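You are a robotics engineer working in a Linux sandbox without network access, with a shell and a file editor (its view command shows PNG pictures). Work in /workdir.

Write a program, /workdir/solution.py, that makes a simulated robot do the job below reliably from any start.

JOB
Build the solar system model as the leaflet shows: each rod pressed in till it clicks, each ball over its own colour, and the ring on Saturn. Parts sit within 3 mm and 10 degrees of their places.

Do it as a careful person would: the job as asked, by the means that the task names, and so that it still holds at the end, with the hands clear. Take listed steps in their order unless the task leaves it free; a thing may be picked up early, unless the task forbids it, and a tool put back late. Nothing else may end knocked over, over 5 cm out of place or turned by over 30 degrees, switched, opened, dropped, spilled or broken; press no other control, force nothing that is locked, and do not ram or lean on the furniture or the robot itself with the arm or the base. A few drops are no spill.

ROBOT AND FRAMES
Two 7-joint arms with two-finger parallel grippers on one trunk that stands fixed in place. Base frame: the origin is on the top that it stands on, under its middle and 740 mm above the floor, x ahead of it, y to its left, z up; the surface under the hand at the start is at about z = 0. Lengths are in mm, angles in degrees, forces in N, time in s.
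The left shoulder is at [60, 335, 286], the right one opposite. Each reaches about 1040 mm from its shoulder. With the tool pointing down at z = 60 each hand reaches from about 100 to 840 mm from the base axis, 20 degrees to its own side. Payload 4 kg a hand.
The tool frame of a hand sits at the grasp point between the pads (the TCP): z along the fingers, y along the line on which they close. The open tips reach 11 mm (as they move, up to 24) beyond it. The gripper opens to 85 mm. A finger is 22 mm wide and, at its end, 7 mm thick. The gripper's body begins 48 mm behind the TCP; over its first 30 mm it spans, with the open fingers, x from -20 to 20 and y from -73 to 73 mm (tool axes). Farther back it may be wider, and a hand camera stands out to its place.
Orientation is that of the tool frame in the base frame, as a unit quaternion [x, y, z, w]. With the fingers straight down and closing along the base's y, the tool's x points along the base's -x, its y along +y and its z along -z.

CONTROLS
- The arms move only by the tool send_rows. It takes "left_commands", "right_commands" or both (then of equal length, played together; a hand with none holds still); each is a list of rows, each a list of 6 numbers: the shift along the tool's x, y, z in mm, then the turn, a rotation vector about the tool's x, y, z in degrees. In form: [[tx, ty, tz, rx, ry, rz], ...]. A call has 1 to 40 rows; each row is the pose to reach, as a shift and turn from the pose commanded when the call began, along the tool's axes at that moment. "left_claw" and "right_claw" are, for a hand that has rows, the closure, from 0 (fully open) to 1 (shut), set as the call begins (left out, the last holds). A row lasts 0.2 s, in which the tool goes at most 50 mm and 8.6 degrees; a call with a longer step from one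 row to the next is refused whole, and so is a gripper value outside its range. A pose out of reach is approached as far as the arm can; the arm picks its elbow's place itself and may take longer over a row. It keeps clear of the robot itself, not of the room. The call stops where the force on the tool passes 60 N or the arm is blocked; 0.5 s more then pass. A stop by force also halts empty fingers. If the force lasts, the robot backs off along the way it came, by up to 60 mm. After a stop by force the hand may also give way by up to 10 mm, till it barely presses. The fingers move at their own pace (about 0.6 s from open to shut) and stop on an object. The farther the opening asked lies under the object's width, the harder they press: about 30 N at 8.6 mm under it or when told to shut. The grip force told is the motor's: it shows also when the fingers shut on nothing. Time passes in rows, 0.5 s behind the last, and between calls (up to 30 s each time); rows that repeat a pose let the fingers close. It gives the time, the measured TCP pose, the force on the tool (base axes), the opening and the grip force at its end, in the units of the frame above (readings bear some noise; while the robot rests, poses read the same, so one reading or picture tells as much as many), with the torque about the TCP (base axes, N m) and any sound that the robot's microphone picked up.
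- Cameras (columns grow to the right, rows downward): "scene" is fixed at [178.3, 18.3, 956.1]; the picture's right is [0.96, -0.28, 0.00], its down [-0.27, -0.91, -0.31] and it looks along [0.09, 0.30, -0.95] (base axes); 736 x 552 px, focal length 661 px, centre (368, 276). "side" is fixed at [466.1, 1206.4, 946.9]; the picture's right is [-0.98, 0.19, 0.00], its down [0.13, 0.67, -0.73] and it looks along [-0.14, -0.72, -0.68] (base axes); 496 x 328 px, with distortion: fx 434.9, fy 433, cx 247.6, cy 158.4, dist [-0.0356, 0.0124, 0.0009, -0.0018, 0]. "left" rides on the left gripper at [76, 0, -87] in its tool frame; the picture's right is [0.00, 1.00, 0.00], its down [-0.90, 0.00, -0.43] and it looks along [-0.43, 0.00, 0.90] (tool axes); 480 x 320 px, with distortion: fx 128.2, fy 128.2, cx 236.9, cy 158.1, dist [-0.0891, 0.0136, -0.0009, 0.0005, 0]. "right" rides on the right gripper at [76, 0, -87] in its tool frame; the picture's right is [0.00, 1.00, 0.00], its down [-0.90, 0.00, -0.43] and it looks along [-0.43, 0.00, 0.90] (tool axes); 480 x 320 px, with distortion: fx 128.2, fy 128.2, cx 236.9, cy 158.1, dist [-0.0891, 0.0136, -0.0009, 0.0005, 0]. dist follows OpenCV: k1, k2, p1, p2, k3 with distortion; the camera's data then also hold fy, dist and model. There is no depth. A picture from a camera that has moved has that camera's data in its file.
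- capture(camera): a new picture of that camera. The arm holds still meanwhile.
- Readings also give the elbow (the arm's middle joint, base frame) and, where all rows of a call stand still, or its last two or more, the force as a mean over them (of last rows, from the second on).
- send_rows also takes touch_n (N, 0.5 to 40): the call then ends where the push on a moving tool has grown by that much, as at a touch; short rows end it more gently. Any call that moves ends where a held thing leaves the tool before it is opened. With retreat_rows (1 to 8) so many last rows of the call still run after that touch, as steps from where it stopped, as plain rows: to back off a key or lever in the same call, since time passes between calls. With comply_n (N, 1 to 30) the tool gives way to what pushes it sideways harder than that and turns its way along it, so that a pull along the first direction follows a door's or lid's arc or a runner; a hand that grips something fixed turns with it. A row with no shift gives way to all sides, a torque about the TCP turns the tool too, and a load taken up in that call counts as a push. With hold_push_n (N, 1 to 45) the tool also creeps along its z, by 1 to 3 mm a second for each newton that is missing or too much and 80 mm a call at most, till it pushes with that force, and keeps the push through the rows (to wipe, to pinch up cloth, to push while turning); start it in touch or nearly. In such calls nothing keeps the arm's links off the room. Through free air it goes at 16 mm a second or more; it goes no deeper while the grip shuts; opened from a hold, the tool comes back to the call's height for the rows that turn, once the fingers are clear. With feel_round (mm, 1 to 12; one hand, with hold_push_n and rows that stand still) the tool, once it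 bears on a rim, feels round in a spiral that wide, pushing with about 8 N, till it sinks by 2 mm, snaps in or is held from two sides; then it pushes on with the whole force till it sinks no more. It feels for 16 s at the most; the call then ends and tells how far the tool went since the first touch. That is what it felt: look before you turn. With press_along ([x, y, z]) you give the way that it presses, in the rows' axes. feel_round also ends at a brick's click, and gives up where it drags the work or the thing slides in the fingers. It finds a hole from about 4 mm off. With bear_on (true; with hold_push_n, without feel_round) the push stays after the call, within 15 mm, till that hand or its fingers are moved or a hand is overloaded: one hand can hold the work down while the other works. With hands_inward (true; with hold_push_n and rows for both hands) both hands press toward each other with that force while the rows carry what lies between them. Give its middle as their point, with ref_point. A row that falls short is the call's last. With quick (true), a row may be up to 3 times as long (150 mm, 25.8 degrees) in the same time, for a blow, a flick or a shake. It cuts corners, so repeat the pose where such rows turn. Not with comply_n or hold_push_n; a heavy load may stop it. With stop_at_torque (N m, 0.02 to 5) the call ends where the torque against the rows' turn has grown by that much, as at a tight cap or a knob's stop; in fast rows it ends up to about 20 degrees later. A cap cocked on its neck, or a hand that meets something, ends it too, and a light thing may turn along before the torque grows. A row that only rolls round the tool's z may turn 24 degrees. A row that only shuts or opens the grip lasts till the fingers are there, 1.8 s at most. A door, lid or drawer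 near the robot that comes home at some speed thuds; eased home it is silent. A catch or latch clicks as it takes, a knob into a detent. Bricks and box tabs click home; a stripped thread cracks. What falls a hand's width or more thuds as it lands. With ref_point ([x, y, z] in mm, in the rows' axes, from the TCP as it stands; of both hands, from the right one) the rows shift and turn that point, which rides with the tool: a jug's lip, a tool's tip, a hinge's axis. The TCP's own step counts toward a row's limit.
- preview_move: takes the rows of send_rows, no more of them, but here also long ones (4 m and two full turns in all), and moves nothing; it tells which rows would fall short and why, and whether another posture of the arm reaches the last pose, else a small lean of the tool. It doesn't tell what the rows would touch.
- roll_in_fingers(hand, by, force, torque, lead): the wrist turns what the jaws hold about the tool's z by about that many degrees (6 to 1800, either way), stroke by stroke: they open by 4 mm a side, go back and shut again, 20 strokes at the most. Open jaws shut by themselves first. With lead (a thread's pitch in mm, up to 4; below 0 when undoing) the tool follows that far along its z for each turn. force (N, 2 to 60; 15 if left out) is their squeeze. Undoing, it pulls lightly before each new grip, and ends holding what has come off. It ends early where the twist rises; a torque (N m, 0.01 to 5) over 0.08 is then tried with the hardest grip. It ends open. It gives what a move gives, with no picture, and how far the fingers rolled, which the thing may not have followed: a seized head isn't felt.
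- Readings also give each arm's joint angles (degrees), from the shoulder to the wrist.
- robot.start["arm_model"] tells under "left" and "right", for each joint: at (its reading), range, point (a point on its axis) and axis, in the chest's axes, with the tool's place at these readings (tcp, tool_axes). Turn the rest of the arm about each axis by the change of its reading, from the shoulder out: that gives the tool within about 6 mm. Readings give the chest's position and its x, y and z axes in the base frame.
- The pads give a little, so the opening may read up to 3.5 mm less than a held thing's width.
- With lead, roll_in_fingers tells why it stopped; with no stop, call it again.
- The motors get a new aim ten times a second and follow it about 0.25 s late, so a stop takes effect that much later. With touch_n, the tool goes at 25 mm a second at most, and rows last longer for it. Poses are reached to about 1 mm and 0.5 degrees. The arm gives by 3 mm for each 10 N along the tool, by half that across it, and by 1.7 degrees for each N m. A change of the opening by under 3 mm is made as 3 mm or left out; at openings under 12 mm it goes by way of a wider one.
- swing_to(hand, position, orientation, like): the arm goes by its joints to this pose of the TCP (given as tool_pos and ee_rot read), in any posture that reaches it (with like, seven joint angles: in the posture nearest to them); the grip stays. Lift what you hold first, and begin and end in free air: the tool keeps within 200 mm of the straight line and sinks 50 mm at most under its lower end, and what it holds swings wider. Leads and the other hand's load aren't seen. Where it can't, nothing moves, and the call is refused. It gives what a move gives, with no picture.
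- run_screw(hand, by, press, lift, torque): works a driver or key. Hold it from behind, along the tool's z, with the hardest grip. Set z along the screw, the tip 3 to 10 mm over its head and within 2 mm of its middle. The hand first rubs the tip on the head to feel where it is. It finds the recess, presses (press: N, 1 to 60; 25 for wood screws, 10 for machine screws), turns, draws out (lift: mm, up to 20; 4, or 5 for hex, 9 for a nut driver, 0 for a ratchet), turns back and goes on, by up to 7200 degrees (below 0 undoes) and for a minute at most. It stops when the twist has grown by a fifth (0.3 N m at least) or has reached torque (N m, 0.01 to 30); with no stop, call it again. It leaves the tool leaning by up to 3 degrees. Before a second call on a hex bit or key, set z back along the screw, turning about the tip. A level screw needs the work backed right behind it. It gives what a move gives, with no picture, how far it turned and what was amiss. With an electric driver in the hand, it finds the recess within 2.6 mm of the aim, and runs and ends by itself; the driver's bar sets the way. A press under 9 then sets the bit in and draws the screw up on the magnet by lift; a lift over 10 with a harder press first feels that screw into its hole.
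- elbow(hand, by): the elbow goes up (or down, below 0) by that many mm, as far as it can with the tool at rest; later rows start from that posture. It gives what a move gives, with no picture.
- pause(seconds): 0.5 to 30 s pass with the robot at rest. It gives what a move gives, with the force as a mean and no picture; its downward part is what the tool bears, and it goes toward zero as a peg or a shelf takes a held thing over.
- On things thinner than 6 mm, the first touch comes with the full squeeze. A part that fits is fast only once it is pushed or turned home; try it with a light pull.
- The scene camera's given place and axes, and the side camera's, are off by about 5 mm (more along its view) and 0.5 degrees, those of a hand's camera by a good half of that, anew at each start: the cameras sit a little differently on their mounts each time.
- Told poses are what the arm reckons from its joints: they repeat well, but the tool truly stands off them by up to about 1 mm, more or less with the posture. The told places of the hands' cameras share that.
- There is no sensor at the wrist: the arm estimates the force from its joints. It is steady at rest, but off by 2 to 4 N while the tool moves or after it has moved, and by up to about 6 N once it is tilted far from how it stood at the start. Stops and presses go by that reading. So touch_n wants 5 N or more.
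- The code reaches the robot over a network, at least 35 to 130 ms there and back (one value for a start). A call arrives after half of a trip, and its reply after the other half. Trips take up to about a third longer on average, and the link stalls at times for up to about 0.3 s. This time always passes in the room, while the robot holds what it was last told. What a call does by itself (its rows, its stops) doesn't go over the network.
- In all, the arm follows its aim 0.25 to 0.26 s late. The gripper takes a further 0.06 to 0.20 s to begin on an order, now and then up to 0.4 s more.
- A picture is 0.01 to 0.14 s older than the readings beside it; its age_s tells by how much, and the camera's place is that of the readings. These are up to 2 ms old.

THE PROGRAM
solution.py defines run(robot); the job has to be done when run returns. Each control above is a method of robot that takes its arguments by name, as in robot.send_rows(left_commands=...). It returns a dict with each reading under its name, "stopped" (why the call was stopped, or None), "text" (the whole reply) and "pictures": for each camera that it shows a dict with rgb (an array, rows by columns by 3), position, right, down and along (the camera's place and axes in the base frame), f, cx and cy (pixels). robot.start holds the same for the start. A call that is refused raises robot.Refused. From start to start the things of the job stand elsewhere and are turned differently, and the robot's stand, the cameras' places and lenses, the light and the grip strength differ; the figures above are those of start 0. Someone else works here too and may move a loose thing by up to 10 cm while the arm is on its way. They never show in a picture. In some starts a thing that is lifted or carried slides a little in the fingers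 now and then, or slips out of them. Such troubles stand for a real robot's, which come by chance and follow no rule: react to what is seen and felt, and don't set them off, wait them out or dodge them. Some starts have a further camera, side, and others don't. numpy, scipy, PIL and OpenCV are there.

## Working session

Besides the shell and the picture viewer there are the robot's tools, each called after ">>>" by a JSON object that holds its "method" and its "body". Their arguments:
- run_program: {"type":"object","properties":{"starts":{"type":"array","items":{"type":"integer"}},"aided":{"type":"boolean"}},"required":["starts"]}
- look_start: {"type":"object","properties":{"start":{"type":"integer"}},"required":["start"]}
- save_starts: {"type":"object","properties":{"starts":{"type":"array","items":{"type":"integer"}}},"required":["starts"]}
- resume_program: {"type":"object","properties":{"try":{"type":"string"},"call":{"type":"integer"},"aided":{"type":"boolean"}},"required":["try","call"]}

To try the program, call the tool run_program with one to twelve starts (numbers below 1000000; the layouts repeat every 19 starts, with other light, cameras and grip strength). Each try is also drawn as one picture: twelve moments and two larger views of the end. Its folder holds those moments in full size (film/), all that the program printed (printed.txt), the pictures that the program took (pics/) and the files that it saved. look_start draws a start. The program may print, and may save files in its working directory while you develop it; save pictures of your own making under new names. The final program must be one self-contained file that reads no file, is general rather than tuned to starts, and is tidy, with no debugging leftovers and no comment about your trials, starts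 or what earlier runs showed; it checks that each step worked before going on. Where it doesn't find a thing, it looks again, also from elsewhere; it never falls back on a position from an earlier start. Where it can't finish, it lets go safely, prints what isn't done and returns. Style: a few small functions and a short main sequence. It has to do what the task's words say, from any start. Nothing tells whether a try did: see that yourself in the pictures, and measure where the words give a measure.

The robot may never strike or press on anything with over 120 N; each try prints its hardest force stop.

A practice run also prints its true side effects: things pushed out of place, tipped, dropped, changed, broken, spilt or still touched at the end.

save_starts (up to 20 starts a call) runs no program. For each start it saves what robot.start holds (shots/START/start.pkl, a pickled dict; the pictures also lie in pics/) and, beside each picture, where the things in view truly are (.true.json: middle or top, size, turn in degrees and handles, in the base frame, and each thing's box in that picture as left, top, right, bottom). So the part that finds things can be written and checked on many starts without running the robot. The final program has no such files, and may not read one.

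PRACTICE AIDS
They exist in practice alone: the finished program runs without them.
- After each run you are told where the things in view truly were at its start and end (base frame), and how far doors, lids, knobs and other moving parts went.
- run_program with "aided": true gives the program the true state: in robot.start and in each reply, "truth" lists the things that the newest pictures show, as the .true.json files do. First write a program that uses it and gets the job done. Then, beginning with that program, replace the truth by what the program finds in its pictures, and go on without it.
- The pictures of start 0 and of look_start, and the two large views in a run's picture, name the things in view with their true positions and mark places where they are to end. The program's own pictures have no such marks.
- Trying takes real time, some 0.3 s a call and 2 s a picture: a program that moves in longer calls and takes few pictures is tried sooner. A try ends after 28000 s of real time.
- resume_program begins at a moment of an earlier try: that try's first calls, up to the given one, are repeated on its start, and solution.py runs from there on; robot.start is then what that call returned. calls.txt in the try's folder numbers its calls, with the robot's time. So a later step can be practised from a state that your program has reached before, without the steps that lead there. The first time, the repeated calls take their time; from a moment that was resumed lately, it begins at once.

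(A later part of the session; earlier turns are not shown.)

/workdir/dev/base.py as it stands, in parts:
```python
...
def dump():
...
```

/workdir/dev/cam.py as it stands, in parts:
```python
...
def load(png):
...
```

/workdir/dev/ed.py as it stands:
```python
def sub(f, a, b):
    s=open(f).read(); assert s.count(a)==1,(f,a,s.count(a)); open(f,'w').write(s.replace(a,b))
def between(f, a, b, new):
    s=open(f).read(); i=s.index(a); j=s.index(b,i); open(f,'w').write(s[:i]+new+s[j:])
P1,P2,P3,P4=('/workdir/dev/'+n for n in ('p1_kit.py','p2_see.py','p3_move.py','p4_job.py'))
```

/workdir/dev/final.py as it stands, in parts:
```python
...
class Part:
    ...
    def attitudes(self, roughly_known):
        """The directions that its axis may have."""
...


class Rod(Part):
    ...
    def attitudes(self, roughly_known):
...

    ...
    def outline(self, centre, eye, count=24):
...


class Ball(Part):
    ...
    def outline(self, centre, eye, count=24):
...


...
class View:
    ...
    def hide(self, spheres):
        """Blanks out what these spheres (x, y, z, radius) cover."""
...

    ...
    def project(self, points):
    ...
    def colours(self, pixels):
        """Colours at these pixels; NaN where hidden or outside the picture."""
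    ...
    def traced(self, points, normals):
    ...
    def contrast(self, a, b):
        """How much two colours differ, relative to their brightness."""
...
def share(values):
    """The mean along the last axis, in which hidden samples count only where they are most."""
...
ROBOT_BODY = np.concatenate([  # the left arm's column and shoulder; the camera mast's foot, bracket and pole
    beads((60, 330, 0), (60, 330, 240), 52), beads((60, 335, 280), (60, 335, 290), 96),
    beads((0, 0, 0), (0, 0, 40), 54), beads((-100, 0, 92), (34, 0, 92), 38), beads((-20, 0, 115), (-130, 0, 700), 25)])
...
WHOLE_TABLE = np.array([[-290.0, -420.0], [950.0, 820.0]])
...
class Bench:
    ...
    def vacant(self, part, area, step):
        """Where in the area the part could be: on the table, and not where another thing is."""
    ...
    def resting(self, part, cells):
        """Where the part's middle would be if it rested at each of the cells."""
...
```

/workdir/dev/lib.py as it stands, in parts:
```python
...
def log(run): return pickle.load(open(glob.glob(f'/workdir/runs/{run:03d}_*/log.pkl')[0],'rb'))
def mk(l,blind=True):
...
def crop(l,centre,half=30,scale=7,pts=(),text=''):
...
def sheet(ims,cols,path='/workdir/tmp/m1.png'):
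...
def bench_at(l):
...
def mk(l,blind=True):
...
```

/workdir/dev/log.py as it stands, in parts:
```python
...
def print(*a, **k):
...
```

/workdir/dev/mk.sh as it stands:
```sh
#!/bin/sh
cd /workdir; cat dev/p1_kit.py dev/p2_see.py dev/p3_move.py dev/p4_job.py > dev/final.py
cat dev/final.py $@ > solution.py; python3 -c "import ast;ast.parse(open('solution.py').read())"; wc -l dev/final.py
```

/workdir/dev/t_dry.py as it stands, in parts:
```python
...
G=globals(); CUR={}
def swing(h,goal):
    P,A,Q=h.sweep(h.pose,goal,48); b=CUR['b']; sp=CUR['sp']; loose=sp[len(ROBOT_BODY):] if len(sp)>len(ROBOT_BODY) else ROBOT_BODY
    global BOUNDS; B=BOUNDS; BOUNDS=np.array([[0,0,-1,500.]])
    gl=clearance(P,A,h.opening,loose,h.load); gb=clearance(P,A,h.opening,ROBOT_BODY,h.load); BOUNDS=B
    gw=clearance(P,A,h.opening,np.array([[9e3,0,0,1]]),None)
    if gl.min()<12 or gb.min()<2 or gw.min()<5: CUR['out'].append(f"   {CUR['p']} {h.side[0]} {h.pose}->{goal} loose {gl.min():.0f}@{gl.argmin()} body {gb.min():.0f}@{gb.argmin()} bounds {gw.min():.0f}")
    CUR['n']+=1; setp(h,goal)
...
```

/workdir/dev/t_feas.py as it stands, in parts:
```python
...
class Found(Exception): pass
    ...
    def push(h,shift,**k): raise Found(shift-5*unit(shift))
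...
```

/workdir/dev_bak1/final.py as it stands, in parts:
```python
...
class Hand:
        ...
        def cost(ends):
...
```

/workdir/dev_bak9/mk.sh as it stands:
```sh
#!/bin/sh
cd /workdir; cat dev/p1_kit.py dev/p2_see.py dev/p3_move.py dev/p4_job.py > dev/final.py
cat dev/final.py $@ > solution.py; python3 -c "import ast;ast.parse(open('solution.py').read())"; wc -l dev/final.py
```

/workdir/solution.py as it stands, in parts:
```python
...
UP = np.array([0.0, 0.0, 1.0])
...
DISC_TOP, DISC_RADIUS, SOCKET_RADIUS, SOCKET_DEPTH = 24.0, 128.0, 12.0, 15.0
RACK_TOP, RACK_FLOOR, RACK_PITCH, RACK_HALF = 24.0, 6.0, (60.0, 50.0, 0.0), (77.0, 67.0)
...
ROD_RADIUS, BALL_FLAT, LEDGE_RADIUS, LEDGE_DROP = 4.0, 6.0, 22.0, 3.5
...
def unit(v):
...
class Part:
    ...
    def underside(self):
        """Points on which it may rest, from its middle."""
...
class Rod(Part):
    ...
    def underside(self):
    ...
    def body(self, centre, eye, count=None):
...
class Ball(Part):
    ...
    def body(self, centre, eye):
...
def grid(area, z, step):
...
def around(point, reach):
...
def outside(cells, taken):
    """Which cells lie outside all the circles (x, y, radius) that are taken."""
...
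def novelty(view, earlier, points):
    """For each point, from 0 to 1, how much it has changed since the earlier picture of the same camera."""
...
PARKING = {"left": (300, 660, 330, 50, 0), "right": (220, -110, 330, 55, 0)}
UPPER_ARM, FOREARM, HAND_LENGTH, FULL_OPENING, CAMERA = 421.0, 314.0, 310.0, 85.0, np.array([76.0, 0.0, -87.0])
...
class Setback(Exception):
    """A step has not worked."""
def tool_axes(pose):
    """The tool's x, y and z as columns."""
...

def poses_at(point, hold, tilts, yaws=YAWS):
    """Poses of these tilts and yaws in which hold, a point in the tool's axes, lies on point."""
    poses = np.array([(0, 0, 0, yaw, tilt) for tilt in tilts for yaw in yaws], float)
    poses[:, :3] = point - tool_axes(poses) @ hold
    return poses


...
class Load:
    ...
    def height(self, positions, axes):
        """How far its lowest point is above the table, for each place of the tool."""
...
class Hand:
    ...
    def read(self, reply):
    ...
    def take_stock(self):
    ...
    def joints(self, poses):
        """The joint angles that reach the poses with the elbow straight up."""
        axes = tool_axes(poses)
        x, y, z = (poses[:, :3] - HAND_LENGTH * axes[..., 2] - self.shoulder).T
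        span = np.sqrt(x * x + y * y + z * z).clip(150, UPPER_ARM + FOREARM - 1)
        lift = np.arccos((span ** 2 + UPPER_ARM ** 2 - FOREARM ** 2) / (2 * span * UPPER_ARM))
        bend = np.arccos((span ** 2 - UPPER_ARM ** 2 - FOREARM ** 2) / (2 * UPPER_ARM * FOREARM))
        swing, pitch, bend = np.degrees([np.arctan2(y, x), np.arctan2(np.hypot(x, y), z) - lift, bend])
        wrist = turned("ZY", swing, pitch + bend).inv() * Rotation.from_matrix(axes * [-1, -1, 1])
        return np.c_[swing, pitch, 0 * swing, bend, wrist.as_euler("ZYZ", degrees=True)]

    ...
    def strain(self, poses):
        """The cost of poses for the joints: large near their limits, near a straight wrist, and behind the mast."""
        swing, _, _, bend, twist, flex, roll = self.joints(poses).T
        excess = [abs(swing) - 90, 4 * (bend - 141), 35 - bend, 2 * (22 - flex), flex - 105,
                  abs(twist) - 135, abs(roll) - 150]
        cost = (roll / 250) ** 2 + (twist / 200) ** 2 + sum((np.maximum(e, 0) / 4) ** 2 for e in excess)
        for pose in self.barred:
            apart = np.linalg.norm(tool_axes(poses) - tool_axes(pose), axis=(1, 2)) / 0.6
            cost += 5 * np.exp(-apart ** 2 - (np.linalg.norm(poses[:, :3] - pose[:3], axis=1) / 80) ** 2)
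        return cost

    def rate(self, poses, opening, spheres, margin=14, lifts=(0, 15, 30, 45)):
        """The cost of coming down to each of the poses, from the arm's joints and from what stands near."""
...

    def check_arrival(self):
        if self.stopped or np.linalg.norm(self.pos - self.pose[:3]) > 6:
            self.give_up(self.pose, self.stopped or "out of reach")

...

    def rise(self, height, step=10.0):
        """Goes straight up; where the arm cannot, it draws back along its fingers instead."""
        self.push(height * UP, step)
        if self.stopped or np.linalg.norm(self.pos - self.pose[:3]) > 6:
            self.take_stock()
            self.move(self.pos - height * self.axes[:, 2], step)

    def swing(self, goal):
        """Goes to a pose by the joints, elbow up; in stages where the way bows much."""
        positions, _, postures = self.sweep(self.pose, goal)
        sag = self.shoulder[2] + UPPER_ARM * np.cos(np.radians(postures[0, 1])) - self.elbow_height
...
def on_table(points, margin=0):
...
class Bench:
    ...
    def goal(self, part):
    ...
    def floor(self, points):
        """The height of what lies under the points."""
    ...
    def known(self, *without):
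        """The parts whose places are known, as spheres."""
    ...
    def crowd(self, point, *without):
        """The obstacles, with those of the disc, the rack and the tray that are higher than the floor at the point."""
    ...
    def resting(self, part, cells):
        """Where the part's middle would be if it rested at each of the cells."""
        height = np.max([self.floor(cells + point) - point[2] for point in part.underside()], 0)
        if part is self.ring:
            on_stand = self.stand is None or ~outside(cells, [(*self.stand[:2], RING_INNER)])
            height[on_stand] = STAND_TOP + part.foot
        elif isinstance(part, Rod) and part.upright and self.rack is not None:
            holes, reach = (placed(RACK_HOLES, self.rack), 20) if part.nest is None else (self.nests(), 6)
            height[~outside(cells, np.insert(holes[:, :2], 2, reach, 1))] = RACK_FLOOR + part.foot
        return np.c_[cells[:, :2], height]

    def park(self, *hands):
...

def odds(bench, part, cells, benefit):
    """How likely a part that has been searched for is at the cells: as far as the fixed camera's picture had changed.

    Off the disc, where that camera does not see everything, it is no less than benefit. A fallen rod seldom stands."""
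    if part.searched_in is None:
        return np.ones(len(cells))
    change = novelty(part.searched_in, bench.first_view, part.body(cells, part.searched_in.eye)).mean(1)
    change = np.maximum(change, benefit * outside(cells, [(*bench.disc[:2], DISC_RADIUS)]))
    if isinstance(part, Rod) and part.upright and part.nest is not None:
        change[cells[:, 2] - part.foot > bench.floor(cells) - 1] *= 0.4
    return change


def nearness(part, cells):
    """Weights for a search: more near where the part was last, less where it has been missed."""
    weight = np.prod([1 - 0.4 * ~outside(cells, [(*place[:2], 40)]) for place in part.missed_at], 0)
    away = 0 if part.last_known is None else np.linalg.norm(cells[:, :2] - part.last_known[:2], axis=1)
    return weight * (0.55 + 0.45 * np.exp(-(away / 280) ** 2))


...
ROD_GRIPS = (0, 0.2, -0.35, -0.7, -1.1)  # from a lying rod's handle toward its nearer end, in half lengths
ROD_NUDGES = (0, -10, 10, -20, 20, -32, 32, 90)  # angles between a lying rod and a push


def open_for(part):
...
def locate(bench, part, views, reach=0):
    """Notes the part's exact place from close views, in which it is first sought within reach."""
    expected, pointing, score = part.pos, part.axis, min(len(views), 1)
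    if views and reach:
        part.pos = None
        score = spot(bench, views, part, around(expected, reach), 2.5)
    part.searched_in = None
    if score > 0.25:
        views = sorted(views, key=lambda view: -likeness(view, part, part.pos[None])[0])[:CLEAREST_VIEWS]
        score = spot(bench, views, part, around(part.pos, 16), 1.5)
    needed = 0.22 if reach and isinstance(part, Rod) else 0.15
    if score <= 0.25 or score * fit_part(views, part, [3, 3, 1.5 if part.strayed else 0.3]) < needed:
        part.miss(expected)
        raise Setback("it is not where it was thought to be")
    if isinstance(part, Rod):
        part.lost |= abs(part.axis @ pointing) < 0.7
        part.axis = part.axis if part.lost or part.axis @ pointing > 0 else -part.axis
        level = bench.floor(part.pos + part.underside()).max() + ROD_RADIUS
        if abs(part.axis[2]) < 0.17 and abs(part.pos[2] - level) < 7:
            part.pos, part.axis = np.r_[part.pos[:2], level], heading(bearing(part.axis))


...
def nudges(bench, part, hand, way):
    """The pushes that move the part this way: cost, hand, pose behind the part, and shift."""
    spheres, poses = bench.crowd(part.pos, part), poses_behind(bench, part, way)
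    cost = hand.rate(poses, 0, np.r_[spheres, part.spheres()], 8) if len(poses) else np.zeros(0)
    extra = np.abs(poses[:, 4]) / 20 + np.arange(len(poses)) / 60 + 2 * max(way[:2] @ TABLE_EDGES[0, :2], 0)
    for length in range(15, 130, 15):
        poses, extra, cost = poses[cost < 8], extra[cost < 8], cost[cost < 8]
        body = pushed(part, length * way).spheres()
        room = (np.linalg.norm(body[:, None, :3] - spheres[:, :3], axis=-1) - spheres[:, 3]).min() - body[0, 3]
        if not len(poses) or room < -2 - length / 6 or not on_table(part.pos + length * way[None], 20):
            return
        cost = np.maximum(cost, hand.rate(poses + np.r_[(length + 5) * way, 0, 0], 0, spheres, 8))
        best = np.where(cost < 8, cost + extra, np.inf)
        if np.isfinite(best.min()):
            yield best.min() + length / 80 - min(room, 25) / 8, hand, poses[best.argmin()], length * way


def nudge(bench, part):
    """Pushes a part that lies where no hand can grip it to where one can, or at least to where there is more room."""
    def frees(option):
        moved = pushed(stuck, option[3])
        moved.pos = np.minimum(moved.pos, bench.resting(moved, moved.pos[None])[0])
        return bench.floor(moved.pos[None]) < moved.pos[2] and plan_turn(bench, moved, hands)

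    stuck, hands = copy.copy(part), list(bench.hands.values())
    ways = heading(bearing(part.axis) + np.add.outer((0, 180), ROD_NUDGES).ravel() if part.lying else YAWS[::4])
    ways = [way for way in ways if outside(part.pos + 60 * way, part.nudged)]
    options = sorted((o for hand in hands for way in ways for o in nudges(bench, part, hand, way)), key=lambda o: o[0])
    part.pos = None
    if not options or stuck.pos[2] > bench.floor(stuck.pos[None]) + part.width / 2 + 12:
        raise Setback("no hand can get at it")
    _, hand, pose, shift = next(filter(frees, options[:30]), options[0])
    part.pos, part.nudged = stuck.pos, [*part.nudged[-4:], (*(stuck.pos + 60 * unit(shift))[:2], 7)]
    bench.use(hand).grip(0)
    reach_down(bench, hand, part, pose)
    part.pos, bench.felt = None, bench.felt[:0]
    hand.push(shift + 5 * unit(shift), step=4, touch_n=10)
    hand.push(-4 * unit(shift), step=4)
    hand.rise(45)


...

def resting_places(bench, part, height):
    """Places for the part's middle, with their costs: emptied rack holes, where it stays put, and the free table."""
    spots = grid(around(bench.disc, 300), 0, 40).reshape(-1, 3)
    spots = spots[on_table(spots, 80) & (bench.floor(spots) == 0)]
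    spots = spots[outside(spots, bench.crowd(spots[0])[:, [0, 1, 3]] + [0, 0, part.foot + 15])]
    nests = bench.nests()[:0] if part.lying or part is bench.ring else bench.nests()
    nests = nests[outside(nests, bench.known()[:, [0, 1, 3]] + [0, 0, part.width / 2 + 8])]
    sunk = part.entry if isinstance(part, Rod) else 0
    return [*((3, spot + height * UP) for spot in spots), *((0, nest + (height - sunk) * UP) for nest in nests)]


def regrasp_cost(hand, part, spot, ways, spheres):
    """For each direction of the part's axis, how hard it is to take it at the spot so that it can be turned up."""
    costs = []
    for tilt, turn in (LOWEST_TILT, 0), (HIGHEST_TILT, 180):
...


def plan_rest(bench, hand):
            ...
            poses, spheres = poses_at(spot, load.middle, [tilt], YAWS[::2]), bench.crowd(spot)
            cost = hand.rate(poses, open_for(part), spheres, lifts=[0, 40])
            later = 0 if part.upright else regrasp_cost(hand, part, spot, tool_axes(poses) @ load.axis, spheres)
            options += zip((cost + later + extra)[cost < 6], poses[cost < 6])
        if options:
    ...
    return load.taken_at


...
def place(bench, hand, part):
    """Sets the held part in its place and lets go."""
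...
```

View /workdir/tmp/m1.png

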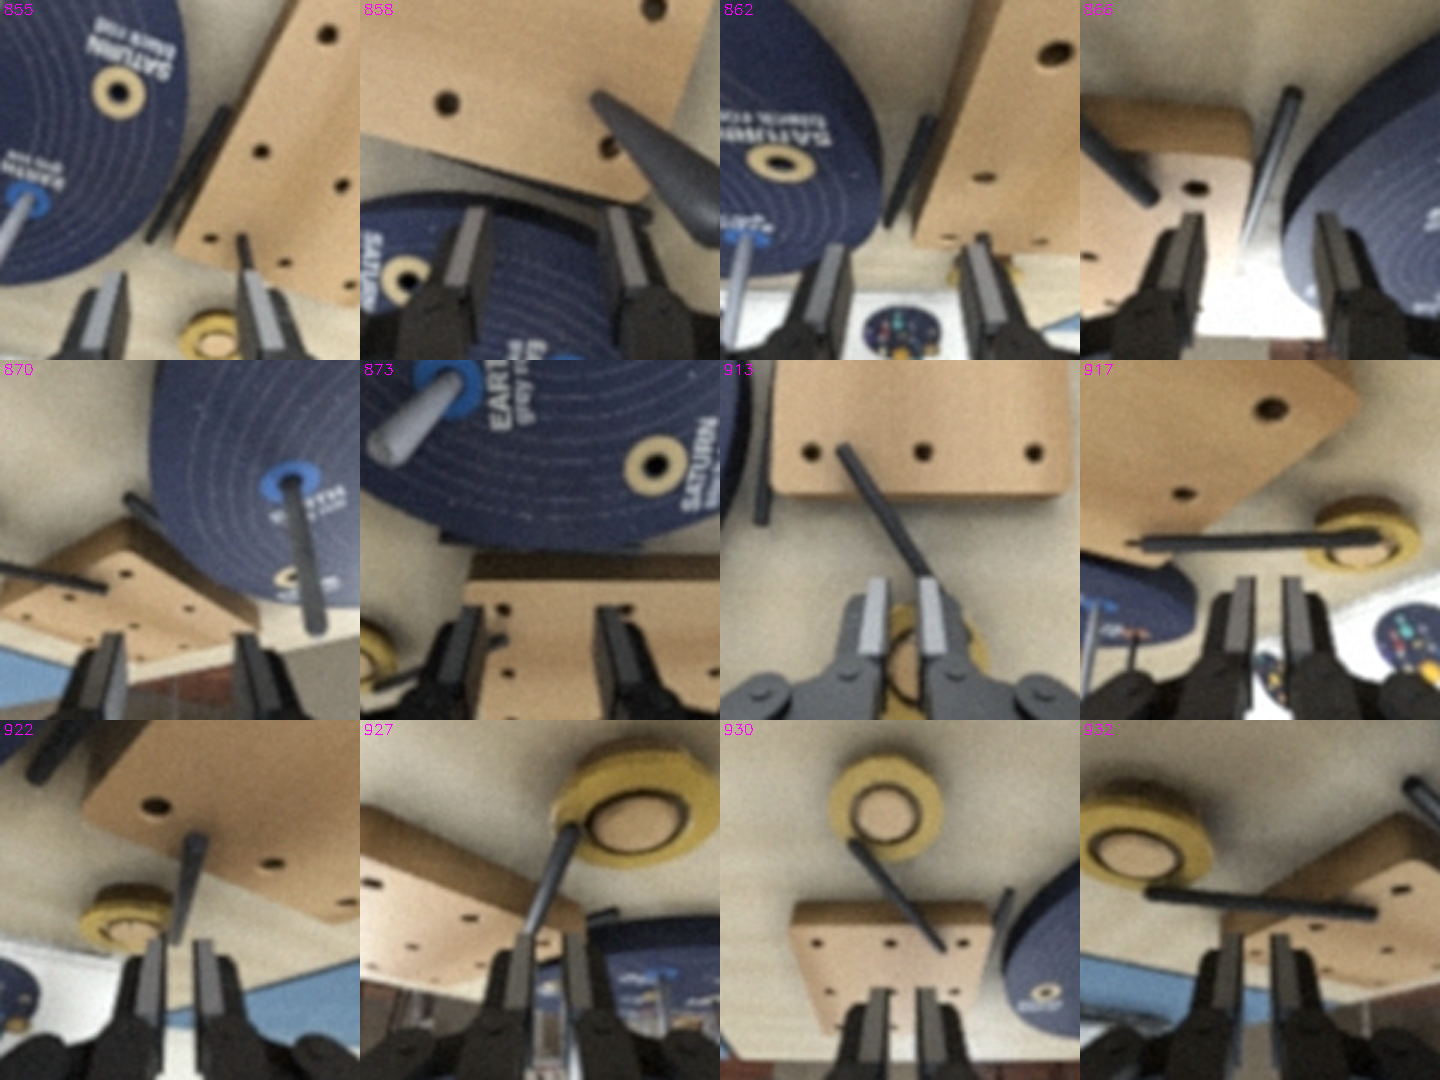

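```bash
cd /workdir && cat > tmp/e.py <<'E'
exec(open('/workdir/dev/ed.py').read())
# A: upright penalty only on the disc
between(P4, 'def odds(', 'def nearness(', '''def odds(bench, part, cells, benefit):
    """How likely a part that has been searched for is at the cells: as far as the fixed camera's picture had changed.

    Off the disc, where that camera does not see everything, it is no less than benefit."""
    if part.searched_in is None:
        return np.ones(len(cells))
    change = novelty(part.searched_in, bench.first_view, part.body(cells, part.searched_in.eye)).mean(1)
    on_disc = ~outside(cells, [(*bench.disc[:2], DISC_RADIUS)])
    if isinstance(part, Rod) and part.upright:  # what stands on the disc is more likely another rod, in its socket
        change[on_disc & (cells[:, 2] > bench.goal(part)[2] + 1)] *= 0.4
    return np.maximum(change, benefit * ~on_disc)


''')
# B: socket
sub(P4, '''            height[~outside(cells, np.insert(holes[:, :2], 2, reach, 1))] = RACK_FLOOR + part.foot
''', '''            height[~outside(cells, np.insert(holes[:, :2], 2, reach, 1))] = RACK_FLOOR + part.foot
            height[~outside(cells, [(*self.goal(part)[:2], SOCKET_RADIUS)])] = self.goal(part)[2]
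''')
# C: level snap
sub(P4, 'level = bench.floor(part.pos + part.underside()).max() + ROD_RADIUS', 'level = bench.floor(part.pos[None])[0] + ROD_RADIUS')
# E: nudges
sub(P4, '''    _, hand, pose, shift = next(filter(frees, options[:30]), options[0])
''', '''    boldest = min(options, key=lambda option: option[0] - np.linalg.norm(option[3]) / 25)
    _, hand, pose, shift = next(filter(frees, options[:30]), boldest)
''')
sub(P4, 'hand.push(shift + 5 * unit(shift), step=4, touch_n=10)', 'hand.push(shift + NUDGE_SLACK * unit(shift), step=4, touch_n=10)')
sub(P4, 'np.r_[(length + 5) * way, 0, 0]', 'np.r_[(length + NUDGE_SLACK) * way, 0, 0]')
sub(P4, '''ROD_NUDGES = (0, -10, 10, -20, 20, -32, 32, 90)  # angles between a lying rod and a push
''', '''ROD_NUDGES = (0, -10, 10, -20, 20, -32, 32, 90)  # angles between a lying rod and a push
NUDGE_SLACK = 13.0  # how far the fingers go before the part moves
''')
# F: resting places
between(P4, 'def resting_places(', 'def regrasp_cost(', '''def bare(bench, points, margin):
    """Which of the points lie on the bare table, with that much room round them."""
    circles = bench.crowd(np.zeros(3))[:, [0, 1, 3]]
    return on_table(points, 70) & (bench.floor(points) == 0) & outside(points, circles + [0, 0, margin])


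def resting_places(bench, part, height):
    """Places for the part's middle, with their costs: emptied rack holes, where it stays put, and the bare table."""
    spots = grid(around(bench.disc, 300), 0, 40).reshape(-1, 3)
    spots = spots[bare(bench, spots, max(part.width / 2 + 15, 30))]
    nests = bench.nests()[:0] if part.lying or part is bench.ring else bench.nests()
    nests = nests[outside(nests, bench.known()[:, [0, 1, 3]] + [0, 0, part.width / 2 + 8])]
    sunk = part.entry if isinstance(part, Rod) else 0
    return [*((3, spot + height * UP) for spot in spots), *((0, nest + (height - sunk) * UP) for nest in nests)]


''')
sub(P4, '''            cost = hand.rate(poses, open_for(part), spheres, lifts=[0, 40])
            later = 0 if part.upright else regrasp_cost(hand, part, spot, tool_axes(poses) @ load.axis, spheres)
''', '''            cost, ways = hand.rate(poses, open_for(part), spheres, lifts=[0, 40]), tool_axes(poses) @ load.axis
            if part.lying:
                along = spot + np.multiply.outer(np.linspace(-part.foot, part.foot, 4), ways)
                cost[~bare(bench, along.reshape(-1, 3), 15).reshape(4, -1).all(0)] = np.inf
            later = 0 if part.upright or cost.min() > 6 else regrasp_cost(hand, part, spot, ways, spheres)
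''')
# G: rise and the other arm
between(P3, '    def rise(', '    def swing(', '''    def rise(self, height, step=10.0):
        """Goes straight up; where the arm cannot, it draws back along its fingers, or else toward its parking place."""
        for way in UP, -self.axes[:, 2], unit(PARKING[self.side][:3] - self.pos):
            self.push(height * way, step)
            if self.arrived():
                return
            self.take_stock()
        raise Setback(f"the {self.side} hand cannot back off")

''')
sub(P3, '''    def check_arrival(self):
        if self.stopped or np.linalg.norm(self.pos - self.pose[:3]) > 6:
''', '''    def arrived(self):
        return not self.stopped and np.linalg.norm(self.pos - self.pose[:3]) < 6

    def check_arrival(self):
        if not self.arrived():
''')
sub(P3, '''        """The cost of poses for the joints: large near their limits, near a straight wrist, and behind the mast."""
        swing, _, _, bend, twist, flex, roll = self.joints(poses).T
        excess = [abs(swing) - 90, 4 * (bend - 141), 35 - bend, 2 * (22 - flex), flex - 105,
                  abs(twist) - 135, abs(roll) - 150]
''', '''        """The cost of poses for the arm: large near the joints' limits, a straight wrist, the mast or the other arm."""
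        swing, _, _, bend, twist, flex, roll = self.joints(poses).T
        leeway = np.sign(self.shoulder[1]) * (wrist_at(poses) - self.other_hand[0, :3])[:, 1]
        excess = [abs(swing) - 90, 4 * (bend - 141), 35 - bend, 2 * (22 - flex), flex - 105,
                  abs(twist) - 135, abs(roll) - 150, (120 - leeway) / 5]
''')
sub(P3, '''        axes = tool_axes(poses)
        x, y, z = (poses[:, :3] - HAND_LENGTH * axes[..., 2] - self.shoulder).T
''', '''        x, y, z = (wrist_at(poses) - self.shoulder).T
''')
sub(P3, "Rotation.from_matrix(axes * [-1, -1, 1])", "Rotation.from_matrix(tool_axes(poses) * [-1, -1, 1])")
sub(P3, '''def poses_at(''', '''def wrist_at(poses):
    return poses[:, :3] - HAND_LENGTH * tool_axes(poses)[..., 2]


def poses_at(''')
E
python3 tmp/e.py && sh dev/mk.sh && awk 'length>120' solution.py; cat dev/t_feas.py; cat dev/t_dry.py
```

```text
1605 dev/final.py
# how often a fallen part can be got at; usage: t_feas.py kind[,kind] N
exec(open('/workdir/dev/lib.py').read())
TR=[{t['name']:t for f in glob.glob(f'/workdir/shots/{i}/pics/*.true.json') for t in json.load(open(f))['things']} for i in range(19)]
LEAF=spot_leaflet(View(R0.start['pictures']['scene']))
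def world(i,k):
    T=TR[i]; b=Bench(R0); d=T['orbit disc']; b.disc=np.r_[d['centre'][:2],24,d['yaw']]; b.rack=np.array([452.5,544.4,6,315]); b.tray=np.array([106,148,12,135.])
    for r,hole in zip(b.rods,placed(RACK_HOLES,b.rack)): r.pos=hole+r.foot*UP
    for p in b.parts[9:]: p.pos=np.array(T['planet ring' if p.name=='ring' else p.name]['centre'],float)
    b.stand=b.ring.pos; b.leaflet=LEAF; installed(b,b.parts[:k]); p=b.parts[k]
    if isinstance(p,Rod): p.nest=np.r_[p.pos[:2],RACK_TOP]
    p.strayed=p.lost=True; p.pos=None
    return b,p
def sample(kind,seed):
    rng=np.random.default_rng(seed); what,where=kind.split('-')
    b,p=world(rng.integers(19),rng.integers(9)+9*(what=='ball'))
    while True:
        c={'disc':b.disc,'rack':b.rack,'tray':b.tray,'gap':(b.disc+b.rack)/2,'table':np.array([200,200,0.]),'edge':b.disc}[where][:3]*[1,1,0]
        xy=c+np.r_[rng.uniform(-1,1,2)*{'table':280,'gap':110,'edge':160}.get(where,130),0]
        p.axis=heading(rng.uniform(0,360)) if what=='rod' else UP if what=='post' or rng.random()<.25 else unit(rng.normal(size=3))
        p.pos=b.resting(p,xy[None])[0]; fl=b.floor(xy[None])[0]; ondisc=np.linalg.norm(xy[:2]-b.disc[:2])<DISC_RADIUS
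        if {'disc':not ondisc,'rack':ondisc or fl!=24,'tray':fl!=12}.get(where,fl!=0) or not on_table(xy[None],5)[0]: continue
        if where=='edge' and np.linalg.norm(xy[:2]-b.disc[:2])>DISC_RADIUS+p.width/2+8: continue
        if what=='rod' and p.pos[2]>fl+5: continue
        s,o=p.spheres(),b.crowd(p.pos,p)
        if (np.linalg.norm(s[:,None,:3]-o[:,:3],axis=-1)-s[:,3:]-o[:,3]).min()>0: return b,p
class Found(Exception): pass
def can(b,p):
    if plan_grasp(b,p,list(b.hands.values())): return 'grip'
    pos,ax=p.pos,p.axis; b.use=lambda h:h; globals()['reach_down']=lambda *a:0
    def push(h,shift,**k): raise Found(shift-5*unit(shift))
    Hand.grip,Hand.push=lambda *a:0,push
    try:
        for n in (1,2,3):
            at=p.pos
            try: nudge(b,p)
            except Found as f: p.pos=at; p.axis=pushed(p,f.args[0]).axis; p.pos=np.minimum(at+f.args[0],b.resting(p,at+f.args[0][None])[0])
            if V: print('  nudged',at,p.pos)
            if plan_grasp(b,p,list(b.hands.values())): return f'nudge{n}'
    except Setback: return None
    finally: p.pos,p.axis,p.nudged=pos,ax,[]
V=0
if __name__=='__main__':
    import collections
    for kind in sys.argv[1].split(','):
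        C=collections.Counter(); t0=time.time(); bad=[]
        for seed in range(int(sys.argv[2])):
            b,p=sample(kind,seed); r=can(b,p); group=b.rods if isinstance(p,Rod) else b.balls
            if not r and isinstance(p,Ball) and 'tray' not in kind:
                keep=[q.pos for q in b.balls]
                for q in b.balls: q.pos=None if q.done else q.pos
                r=can(b,p); r=r and 'bare '+r
                for q,x in zip(b.balls,keep): q.pos=x
            if not r:
                installed(b,[q for q in group if q is not p and not q.done]); r=can(b,p); r=r and 'later '+r
            C[r]+=1
            if not r: bad.append((seed,*p.pos[:2].round().astype(int).tolist()))
        print(kind,dict(C),f'{time.time()-t0:.0f}s',bad,flush=True)
# dry run of all moves on saved starts, without the simulator
import sys,pickle,json,glob,time
exec(open('dev/final.py').read())
np.set_printoptions(precision=0,suppress=True,linewidth=200)
G=globals(); CUR={}
def swing(h,goal):
    P,A,Q=h.sweep(h.pose,goal,48); b=CUR['b']; sp=CUR['sp']; loose=sp[len(ROBOT_BODY):] if len(sp)>len(ROBOT_BODY) else ROBOT_BODY
    global BOUNDS; B=BOUNDS; BOUNDS=np.array([[0,0,-1,500.]])
    gl=clearance(P,A,h.opening,loose,h.load); gb=clearance(P,A,h.opening,ROBOT_BODY,h.load); BOUNDS=B
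    gw=clearance(P,A,h.opening,np.array([[9e3,0,0,1]]),None)
    if gl.min()<12 or gb.min()<2 or gw.min()<5: CUR['out'].append(f"   {CUR['p']} {h.side[0]} {h.pose}->{goal} loose {gl.min():.0f}@{gl.argmin()} body {gb.min():.0f}@{gb.argmin()} bounds {gw.min():.0f}")
    CUR['n']+=1; setp(h,goal)
def setp(h,p): h.pose=p; h.pos=p[:3]; h.axes=h.frame=tool_axes(p); h.stopped=None; CUR['bend']=max(CUR['bend'],h.joints(p[None])[0,3])
def push(h,shift,step=1,**k): setp(h,h.pose+np.r_[shift,0,0])
def grip(h,o): h.load=None; h.opening=o if o else CUR['w']-.5
_route=Hand.route
def route(h,g,sp,ra):
    CUR['sp']=sp; r=_route(h,g,sp,ra); CUR['via']+=len(r)>2; return r
class V: hide=lambda *a:0
Hand.convey=lambda h,g,s:setp(h,g)
Hand.swing,Hand.push,Hand.grip,Hand.look,Hand.route=swing,push,grip,lambda h:V(),route
locate=lambda *a:None; disc_in=lambda v,g:g; slide=lambda *a:0; fit_part=lambda *a:1
def lower_in(h,p,s): setp(h,s); return True
_ph=press_home
def press_home(b,h,r): h.clicked=True; CUR['w']=.5; return _ph(b,h,r)
_pd=plan_direct
def plan_direct(b,p,hs):
    r=_pd(b,p,hs)
    if r is None: CUR['out'].append(f'   NO PLAN {p.name}')
    elif len(hs)>1 and isinstance(p,Ball): CUR['plans'].append(f"{p.name[:3]}:{r[0].side[0]}{r[1][4]:.0f}")
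    return r
for i in (map(int,sys.argv[1:]) if sys.argv[1:] else range(19)):
    s=pickle.load(open(f'shots/{i}/start.pkl','rb')); T={t['name']:t for f in glob.glob(f'shots/{i}/pics/*.true.json') for t in json.load(open(f))['things']}
    class R: start=s
    b=Bench(R); t0=time.time(); CUR.update(b=b,out=[],n=0,via=0,bend=0,p='start',plans=[])
    d=T['orbit disc']; b.disc=np.r_[d['centre'][:2],24,d['yaw']]; b.rack=np.array([452.5,544.4,6,315]); b.tray=np.array([106,148,12,135.])
    for r,hole in zip(b.rods,placed(RACK_HOLES,b.rack)): r.pos=hole+r.foot*UP
    for p in b.parts[9:]: p.pos=np.array(T['planet ring' if p.name=='ring' else p.name]['centre'],float)
    b.stand=b.ring.pos; b.leaflet=spot_leaflet(View(s['pictures']['scene']))
    b.park(*b.hands.values())
    for h in b.hands.values():
        poses, spheres = poses_at(b.disc[:3], [5, 0, 135], range(-20, 41, 10)), b.obstacles()
        poses=poses[h.rate(poses, h.opening, spheres, 45, [0]) < 0.8]; list(look_around(b, h, poses, spheres, tool_axes(poses).reshape(-1,9),5))
    b.park(*b.hands.values())
    for p in b.parts:
        CUR.update(p=p.name,w=p.width)
        try: install(b,p)
        except Setback as e: CUR['out'].append(f'   SETBACK {p.name} {e}'); break
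    b.park(*b.hands.values())
    print(i,f"swings {CUR['n']} vias {CUR['via']} bend {CUR['bend']:.1f} {time.time()-t0:.0f}s",*CUR['plans']); print('\n'.join(CUR['out']),end='\n' if CUR['out'] else '',flush=True)
```

```bash
cd /workdir && sed -i 's/NUDGE_SLACK = 13.0/NUDGE_SLACK = 11.0/' dev/p4_job.py && sed -i 's/shift-5\*unit(shift)/shift-NUDGE_SLACK*unit(shift)/' dev/t_feas.py && ls -d runs/03[3-9]* runs/04* | tr '\n' ' '; cat > dev/t_search.py <<'E'
# collects search events with known truth
exec(open('/workdir/dev/lib.py').read())
KEY={'white': 'short rod', 'grey': 'medium rod', 'black': 'long rod'}
ev=[]
for run in sorted(x.split('/')[-1] for x in glob.glob('/workdir/runs/03[3-9]_*')+glob.glob('/workdir/runs/04*')):
    if not os.path.exists(f'/workdir/runs/{run}/log.pkl'): continue
    try: ls=pickle.load(open(f'/workdir/runs/{run}/log.pkl','rb'))
    except Exception: continue
    firsts=[l for l in ls if l['hand']=='scene' and l['part'] is None]
    if len(firsts)<3 or 'jpg' not in ls[0]['pic']: continue
    first=firsts[-1]; start=next(l for l in ls if l['part']); seen=[]
    for i,l in enumerate(ls):
        if l['stage']=='search' and l['hand']=='scene' and 'rod' in l['part'] and l['truth']:
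            known=[v[0] for k,v in l['parts'].items() if k!=l['part'] and 'rod' in k and v[0] is not None]
            grp=[l]
            for m in ls[i+1:]:
                if m['stage']!='search' or m['hand']=='scene': break
                grp.append(m)
            c=[t for m in grp for t in m['truth'] or [] if t['name']==KEY[l['part'].split()[0]] and min(np.linalg.norm(np.array(t['centre'])-k) for k in known)>12]
            if not c: continue
            t=np.array(c[0]['centre'])
            if any(np.linalg.norm(t-s)<15 for s in seen): continue
            seen.append(t); ev.append(dict(run=run,views=grp,first=first,start=start['parts'],true=[np.array(x['centre']) for x in c],tilt=c[0]['tilt']))
pickle.dump(ev,open('/workdir/tmp/search_ev.pkl','wb')); print(len(ev))
E
python3 dev/t_search.py
```

```text
runs/033_start211 runs/034_start208 runs/035_start208 runs/036_start221 runs/036_start222 runs/036_start223 runs/036_start224 runs/036_start225 runs/036_start226 runs/036_start227 runs/036_start228 runs/037_start231 runs/037_start232 runs/037_start233 runs/037_start234 runs/037_start235 runs/037_start236 runs/037_start237 runs/037_start238 runs/038_start232 runs/039_start232 runs/040_start241 runs/040_start242 runs/040_start243 runs/040_start244 runs/040_start245 runs/040_start246 runs/040_start247 runs/040_start248 33
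```

```bash
cd /workdir && cat > dev/t_search2.py <<'E'
exec(open('/workdir/dev/lib.py').read())
ev=pickle.load(open('/workdir/tmp/search_ev.pkl','rb'))
def dec(l):
    if 'jpg' in l['pic']: l['pic']['rgb']=cv2.imdecode(l['pic'].pop('jpg'),cv2.IMREAD_UNCHANGED)
    return l
def like3(view, part, centres):
    if centres.size > 15000: return np.concatenate([like3(view, part, h) for h in np.array_split(centres, 2)],1)
    logs = np.log(view.colours(view.project(part.body(centres, view.eye))) + 15)
    tone = np.stack([logs[..., 0] - logs[..., 1], logs[..., 1] - logs[..., 2], logs.mean(-1) - np.log(view.bright + 15)], -1)
    slack = np.r_[0.1 + 0.25 * np.abs(part.tone[:2]), 0.45]
    score = share(np.exp(-0.5 * (((tone - part.tone) / slack) ** 2).sum(-1)))
    if part.lying: score *= np.exp(-share(np.abs(np.diff(tone[..., 2])) ** 2) / 0.2 ** 2)
    worth = score > 0.15
    pixels, across = view.traced(*part.outline(centres[worth], view.eye))
    step = np.tanh(view.contrast(view.colours(pixels - 1.3 * across), view.colours(pixels + 1.3 * across))/0.14)**2
    out=np.zeros((3,len(centres))); s=np.sqrt(score[worth])
    a,b=share(step[:,:12]),share(step[:,12:24])
    out[0,worth]=s*share(step)
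    bal=2*np.sqrt(a*b)/(a+b+1e-6)
    out[1,worth]=s*share(step)*bal
    out[2,worth]=s*share(step)*bal**2
    return out
for n,e in enumerate(ev):
    if n%2!=int(sys.argv[1]): continue
    b,p=bench_at(e['views'][0]); b.scene_mount=e['first']['mount']
    for r,x in zip(b.rods,e['views'][0]['nests']): r.nest=x
    now={q.name:(q.pos,q.axis,q.done) for q in b.parts}
    for q in b.parts: q.pos,q.axis,q.done=e['start'][q.name]
    b.first_view=mk(dec(e['first'])); b.first_view.hide(b.known())
    for q in b.parts: q.pos,q.axis,q.done=now[q.name]
    p.strayed=p.lost=True; out=[]
    for k,l in enumerate(e['views'][:5]):
        v=mk(dec(l)); v.hide(np.r_[b.known(p), ROBOT_BODY[ROBOT_BODY[:, 2] < 100]])
        p.pos=None
        if k==0: p.searched_in=v
        vac=b.vacant(p,WHOLE_TABLE,3); T=np.zeros(3); F=np.zeros(3); FP=None
        for p.axis in p.attitudes(False):
            cells=b.resting(p,vac); w=odds(b,p,cells,0.6 if k else 0); cells,w=cells[w>.3],w[w>.3]
            if not len(cells): continue
            s=w*like3(v,p,cells); d=np.min([np.linalg.norm(cells[:,:2]-t[:2],axis=1) for t in e['true']],0)
            T=np.maximum(T,(s*(d<45)).max(1)); f=s*(d>=45)
            if f[2].max()>F[2]: FP=cells[f[2].argmax()]
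            F=np.maximum(F,f.max(1))
        print(e['run'][1:3]+e['run'][-4:],l['call'],l['part'][:5],e['true'][0].round().astype(int).tolist(),e['tilt'],k,'T',(T*100).round().astype(int),'F',(F*100).round().astype(int),FP if FP is None else FP.round().astype(int).tolist(),flush=True)
E
(timeout 560 python3 dev/t_search2.py 0 > tmp/s0.txt 2>&1 & timeout 560 python3 dev/t_search2.py 1 > tmp/s1.txt 2>&1; wait); sort -s -k1,1 -k2,2n tmp/s0.txt tmp/s1.txt
```

```text
36t221 183 grey  [353, 364, 64] 0 0 T [27 27 27] F [17 17 17] [406, 204, 40]
36t224 167 grey  [465, 512, 28] 90 0 T [76 76 76] F [17 15 14] [-11, 351, 4]
36t225 50 white [422, 464, 4] 90 0 T [70 70 69] F [15 10 10] [427, 417, 28]
36t225 672 white [389, 503, 4] 90 0 T [74 72 72] F [51 51 51] [331, 453, 29]
36t226 221 grey  [438, 530, 64] 0 0 T [88 88 88] F [28 20 19] [907, 372, 40]
37t231 237 grey  [382, 458, 40] 0 0 T [80 80 80] F [19 19 18] [181, 90, 52]
37t231 350 black [437, 450, 51] 0 0 T [81 81 81] F [18 18 18] [775, 150, 51]
37t232 188 grey  [328, 331, 28] 90 0 T [73 73 73] F [24 24 24] [316, 285, 64]
37t232 271 grey  [421, 456, 4] 90 0 T [62 62 62] F [21 18 18] [436, 408, 28]
37t235 428 grey  [345, 347, 28] 90 0 T [55 55 55] F [33 33 33] [490, 318, 40]
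37t235 579 black [387, 495, 4] 90 0 T [32 32 32] F [21 20 20] [247, 264, 51]
37t238 215 grey  [356, 385, 28] 90 0 T [74 73 73] F [22 22 22] [334, 345, 64]
37t238 376 black [408, 418, 28] 90 0 T [72 72 72] F [25 25 25] [376, 384, 28]
40t241 50 white [399, 556, 28] 90 0 T [96 96 96] F [16 15 13] [-161, -51, 29]
40t241 357 grey  [428, 529, 64] 0 0 T [81 81 81] F [18 18 18] [307, 417, 49]
40t241 437 black [382, 498, 4] 90 0 T [73 73 73] F [52 52 52] [418, 459, 51]
40t241 494 black [395, 486, 4] 90 0 T [79 79 79] F [65 65 64] [430, 444, 51]
40t241 558 black [406, 474, 4] 90 0 T [74 74 74] F [80 80 80] [439, 432, 51]
40t241 623 black [421, 463, 4] 90 0 T [80 80 80] F [74 72 71] [451, 420, 51]
40t243 55 white [274, 229, 28] 90 0 T [84 84 84] F [14 13 13] [772, 315, 4]
40t243 494 grey  [519, 369, 4] 90 0 T [67 67 67] F [70 70 70] [502, 327, 40]
40t243 710 black [-6, 681, -736] 90 0 T [0 0 0] F [18 15 15] [418, 189, 51]
40t243 712 black [-6, 681, -736] 90 1 T [0 0 0] F [36 36 35] [-98, -120, 4]
40t243 714 black [-6, 681, -736] 90 2 T [0 0 0] F [26 23 23] [421, 135, 51]
40t243 717 black [-6, 681, -736] 90 3 T [0 0 0] F [40 40 40] [499, 780, 4]
40t243 719 black [-6, 681, -736] 90 4 T [0 0 0] F [43 43 43] [643, 636, 4]
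40t244 185 grey  [367, 463, 40] 0 0 T [90 90 90] F [13 12 12] [262, 207, 40]
40t244 303 black [388, 409, 28] 90 0 T [72 72 72] F [16 15 15] [358, 372, 75]
40t245 178 grey  [339, 379, 28] 90 0 T [68 68 68] F [19 19 18] [244, 285, 40]
40t246 52 white [291, 420, 28] 90 0 T [90 90 90] F [28 28 28] [19, -225, 29]
40t246 698 grey  [326, 325, 28] 90 0 T [73 73 73] F [49 47 45] [115, -291, 40]
40t246 829 grey  [416, 500, 64] 0 0 T [90 90 90] F [48 45 43] [19, -225, 40]
40t246 910 black [424, 453, 51] 0 0 T [91 91 91] F [40 40 40] [22, -225, 51]
40t247 50 white [329, 506, 29] 0 0 T [66 66 66] F [48 46 45] [484, 201, 29]
40t247 299 grey  [438, 499, 28] 90 0 T [57 57 57] F [73 73 73] [475, 183, 40]
40t247 539 grey  [374, 420, 4] 90 0 T [44 43 42] F [74 74 74] [475, 183, 40]
40t247 616 black [414, 387, 21] 70 0 T [31 31 31] F [56 56 56] [469, 171, 51]
40t247 618 black [414, 387, 21] 70 1 T [20 18 17] F [33 33 33] [319, 126, 51]
40t247 620 black [414, 387, 21] 70 2 T [37 37 37] F [35 35 35] [433, 138, 51]
40t247 623 black [414, 387, 21] 70 3 T [35 35 35] F [34 34 34] [469, 177, 51]
```

```bash
cd /workdir && cat > tmp/a.py <<'E'
exec(open('/workdir/dev/lib.py').read())
ev=pickle.load(open('/workdir/tmp/search_ev.pkl','rb'))
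def dec(l):
    if 'jpg' in l['pic']: l['pic']['rgb']=cv2.imdecode(l['pic'].pop('jpg'),cv2.IMREAD_UNCHANGED)
    return l
ims=[]
for e in ev:
    c=e['views'][0]['call']
    for r,cc,pt in (('247',299,[475,183,40]),('246',829,[19,-225,40]),('246',698,[115,-291,40]),('247',616,[414,387,21])):
        if e['run'].endswith(r) and c==cc: ims+=[crop(dec(e['first']),pt,50,4,[np.array([pt],float)]),crop(dec(e['views'][0]),pt,50,4,[np.array([pt],float)])]
sheet(ims,4)
E
python3 tmp/a.py
```

```text
(no output)
```

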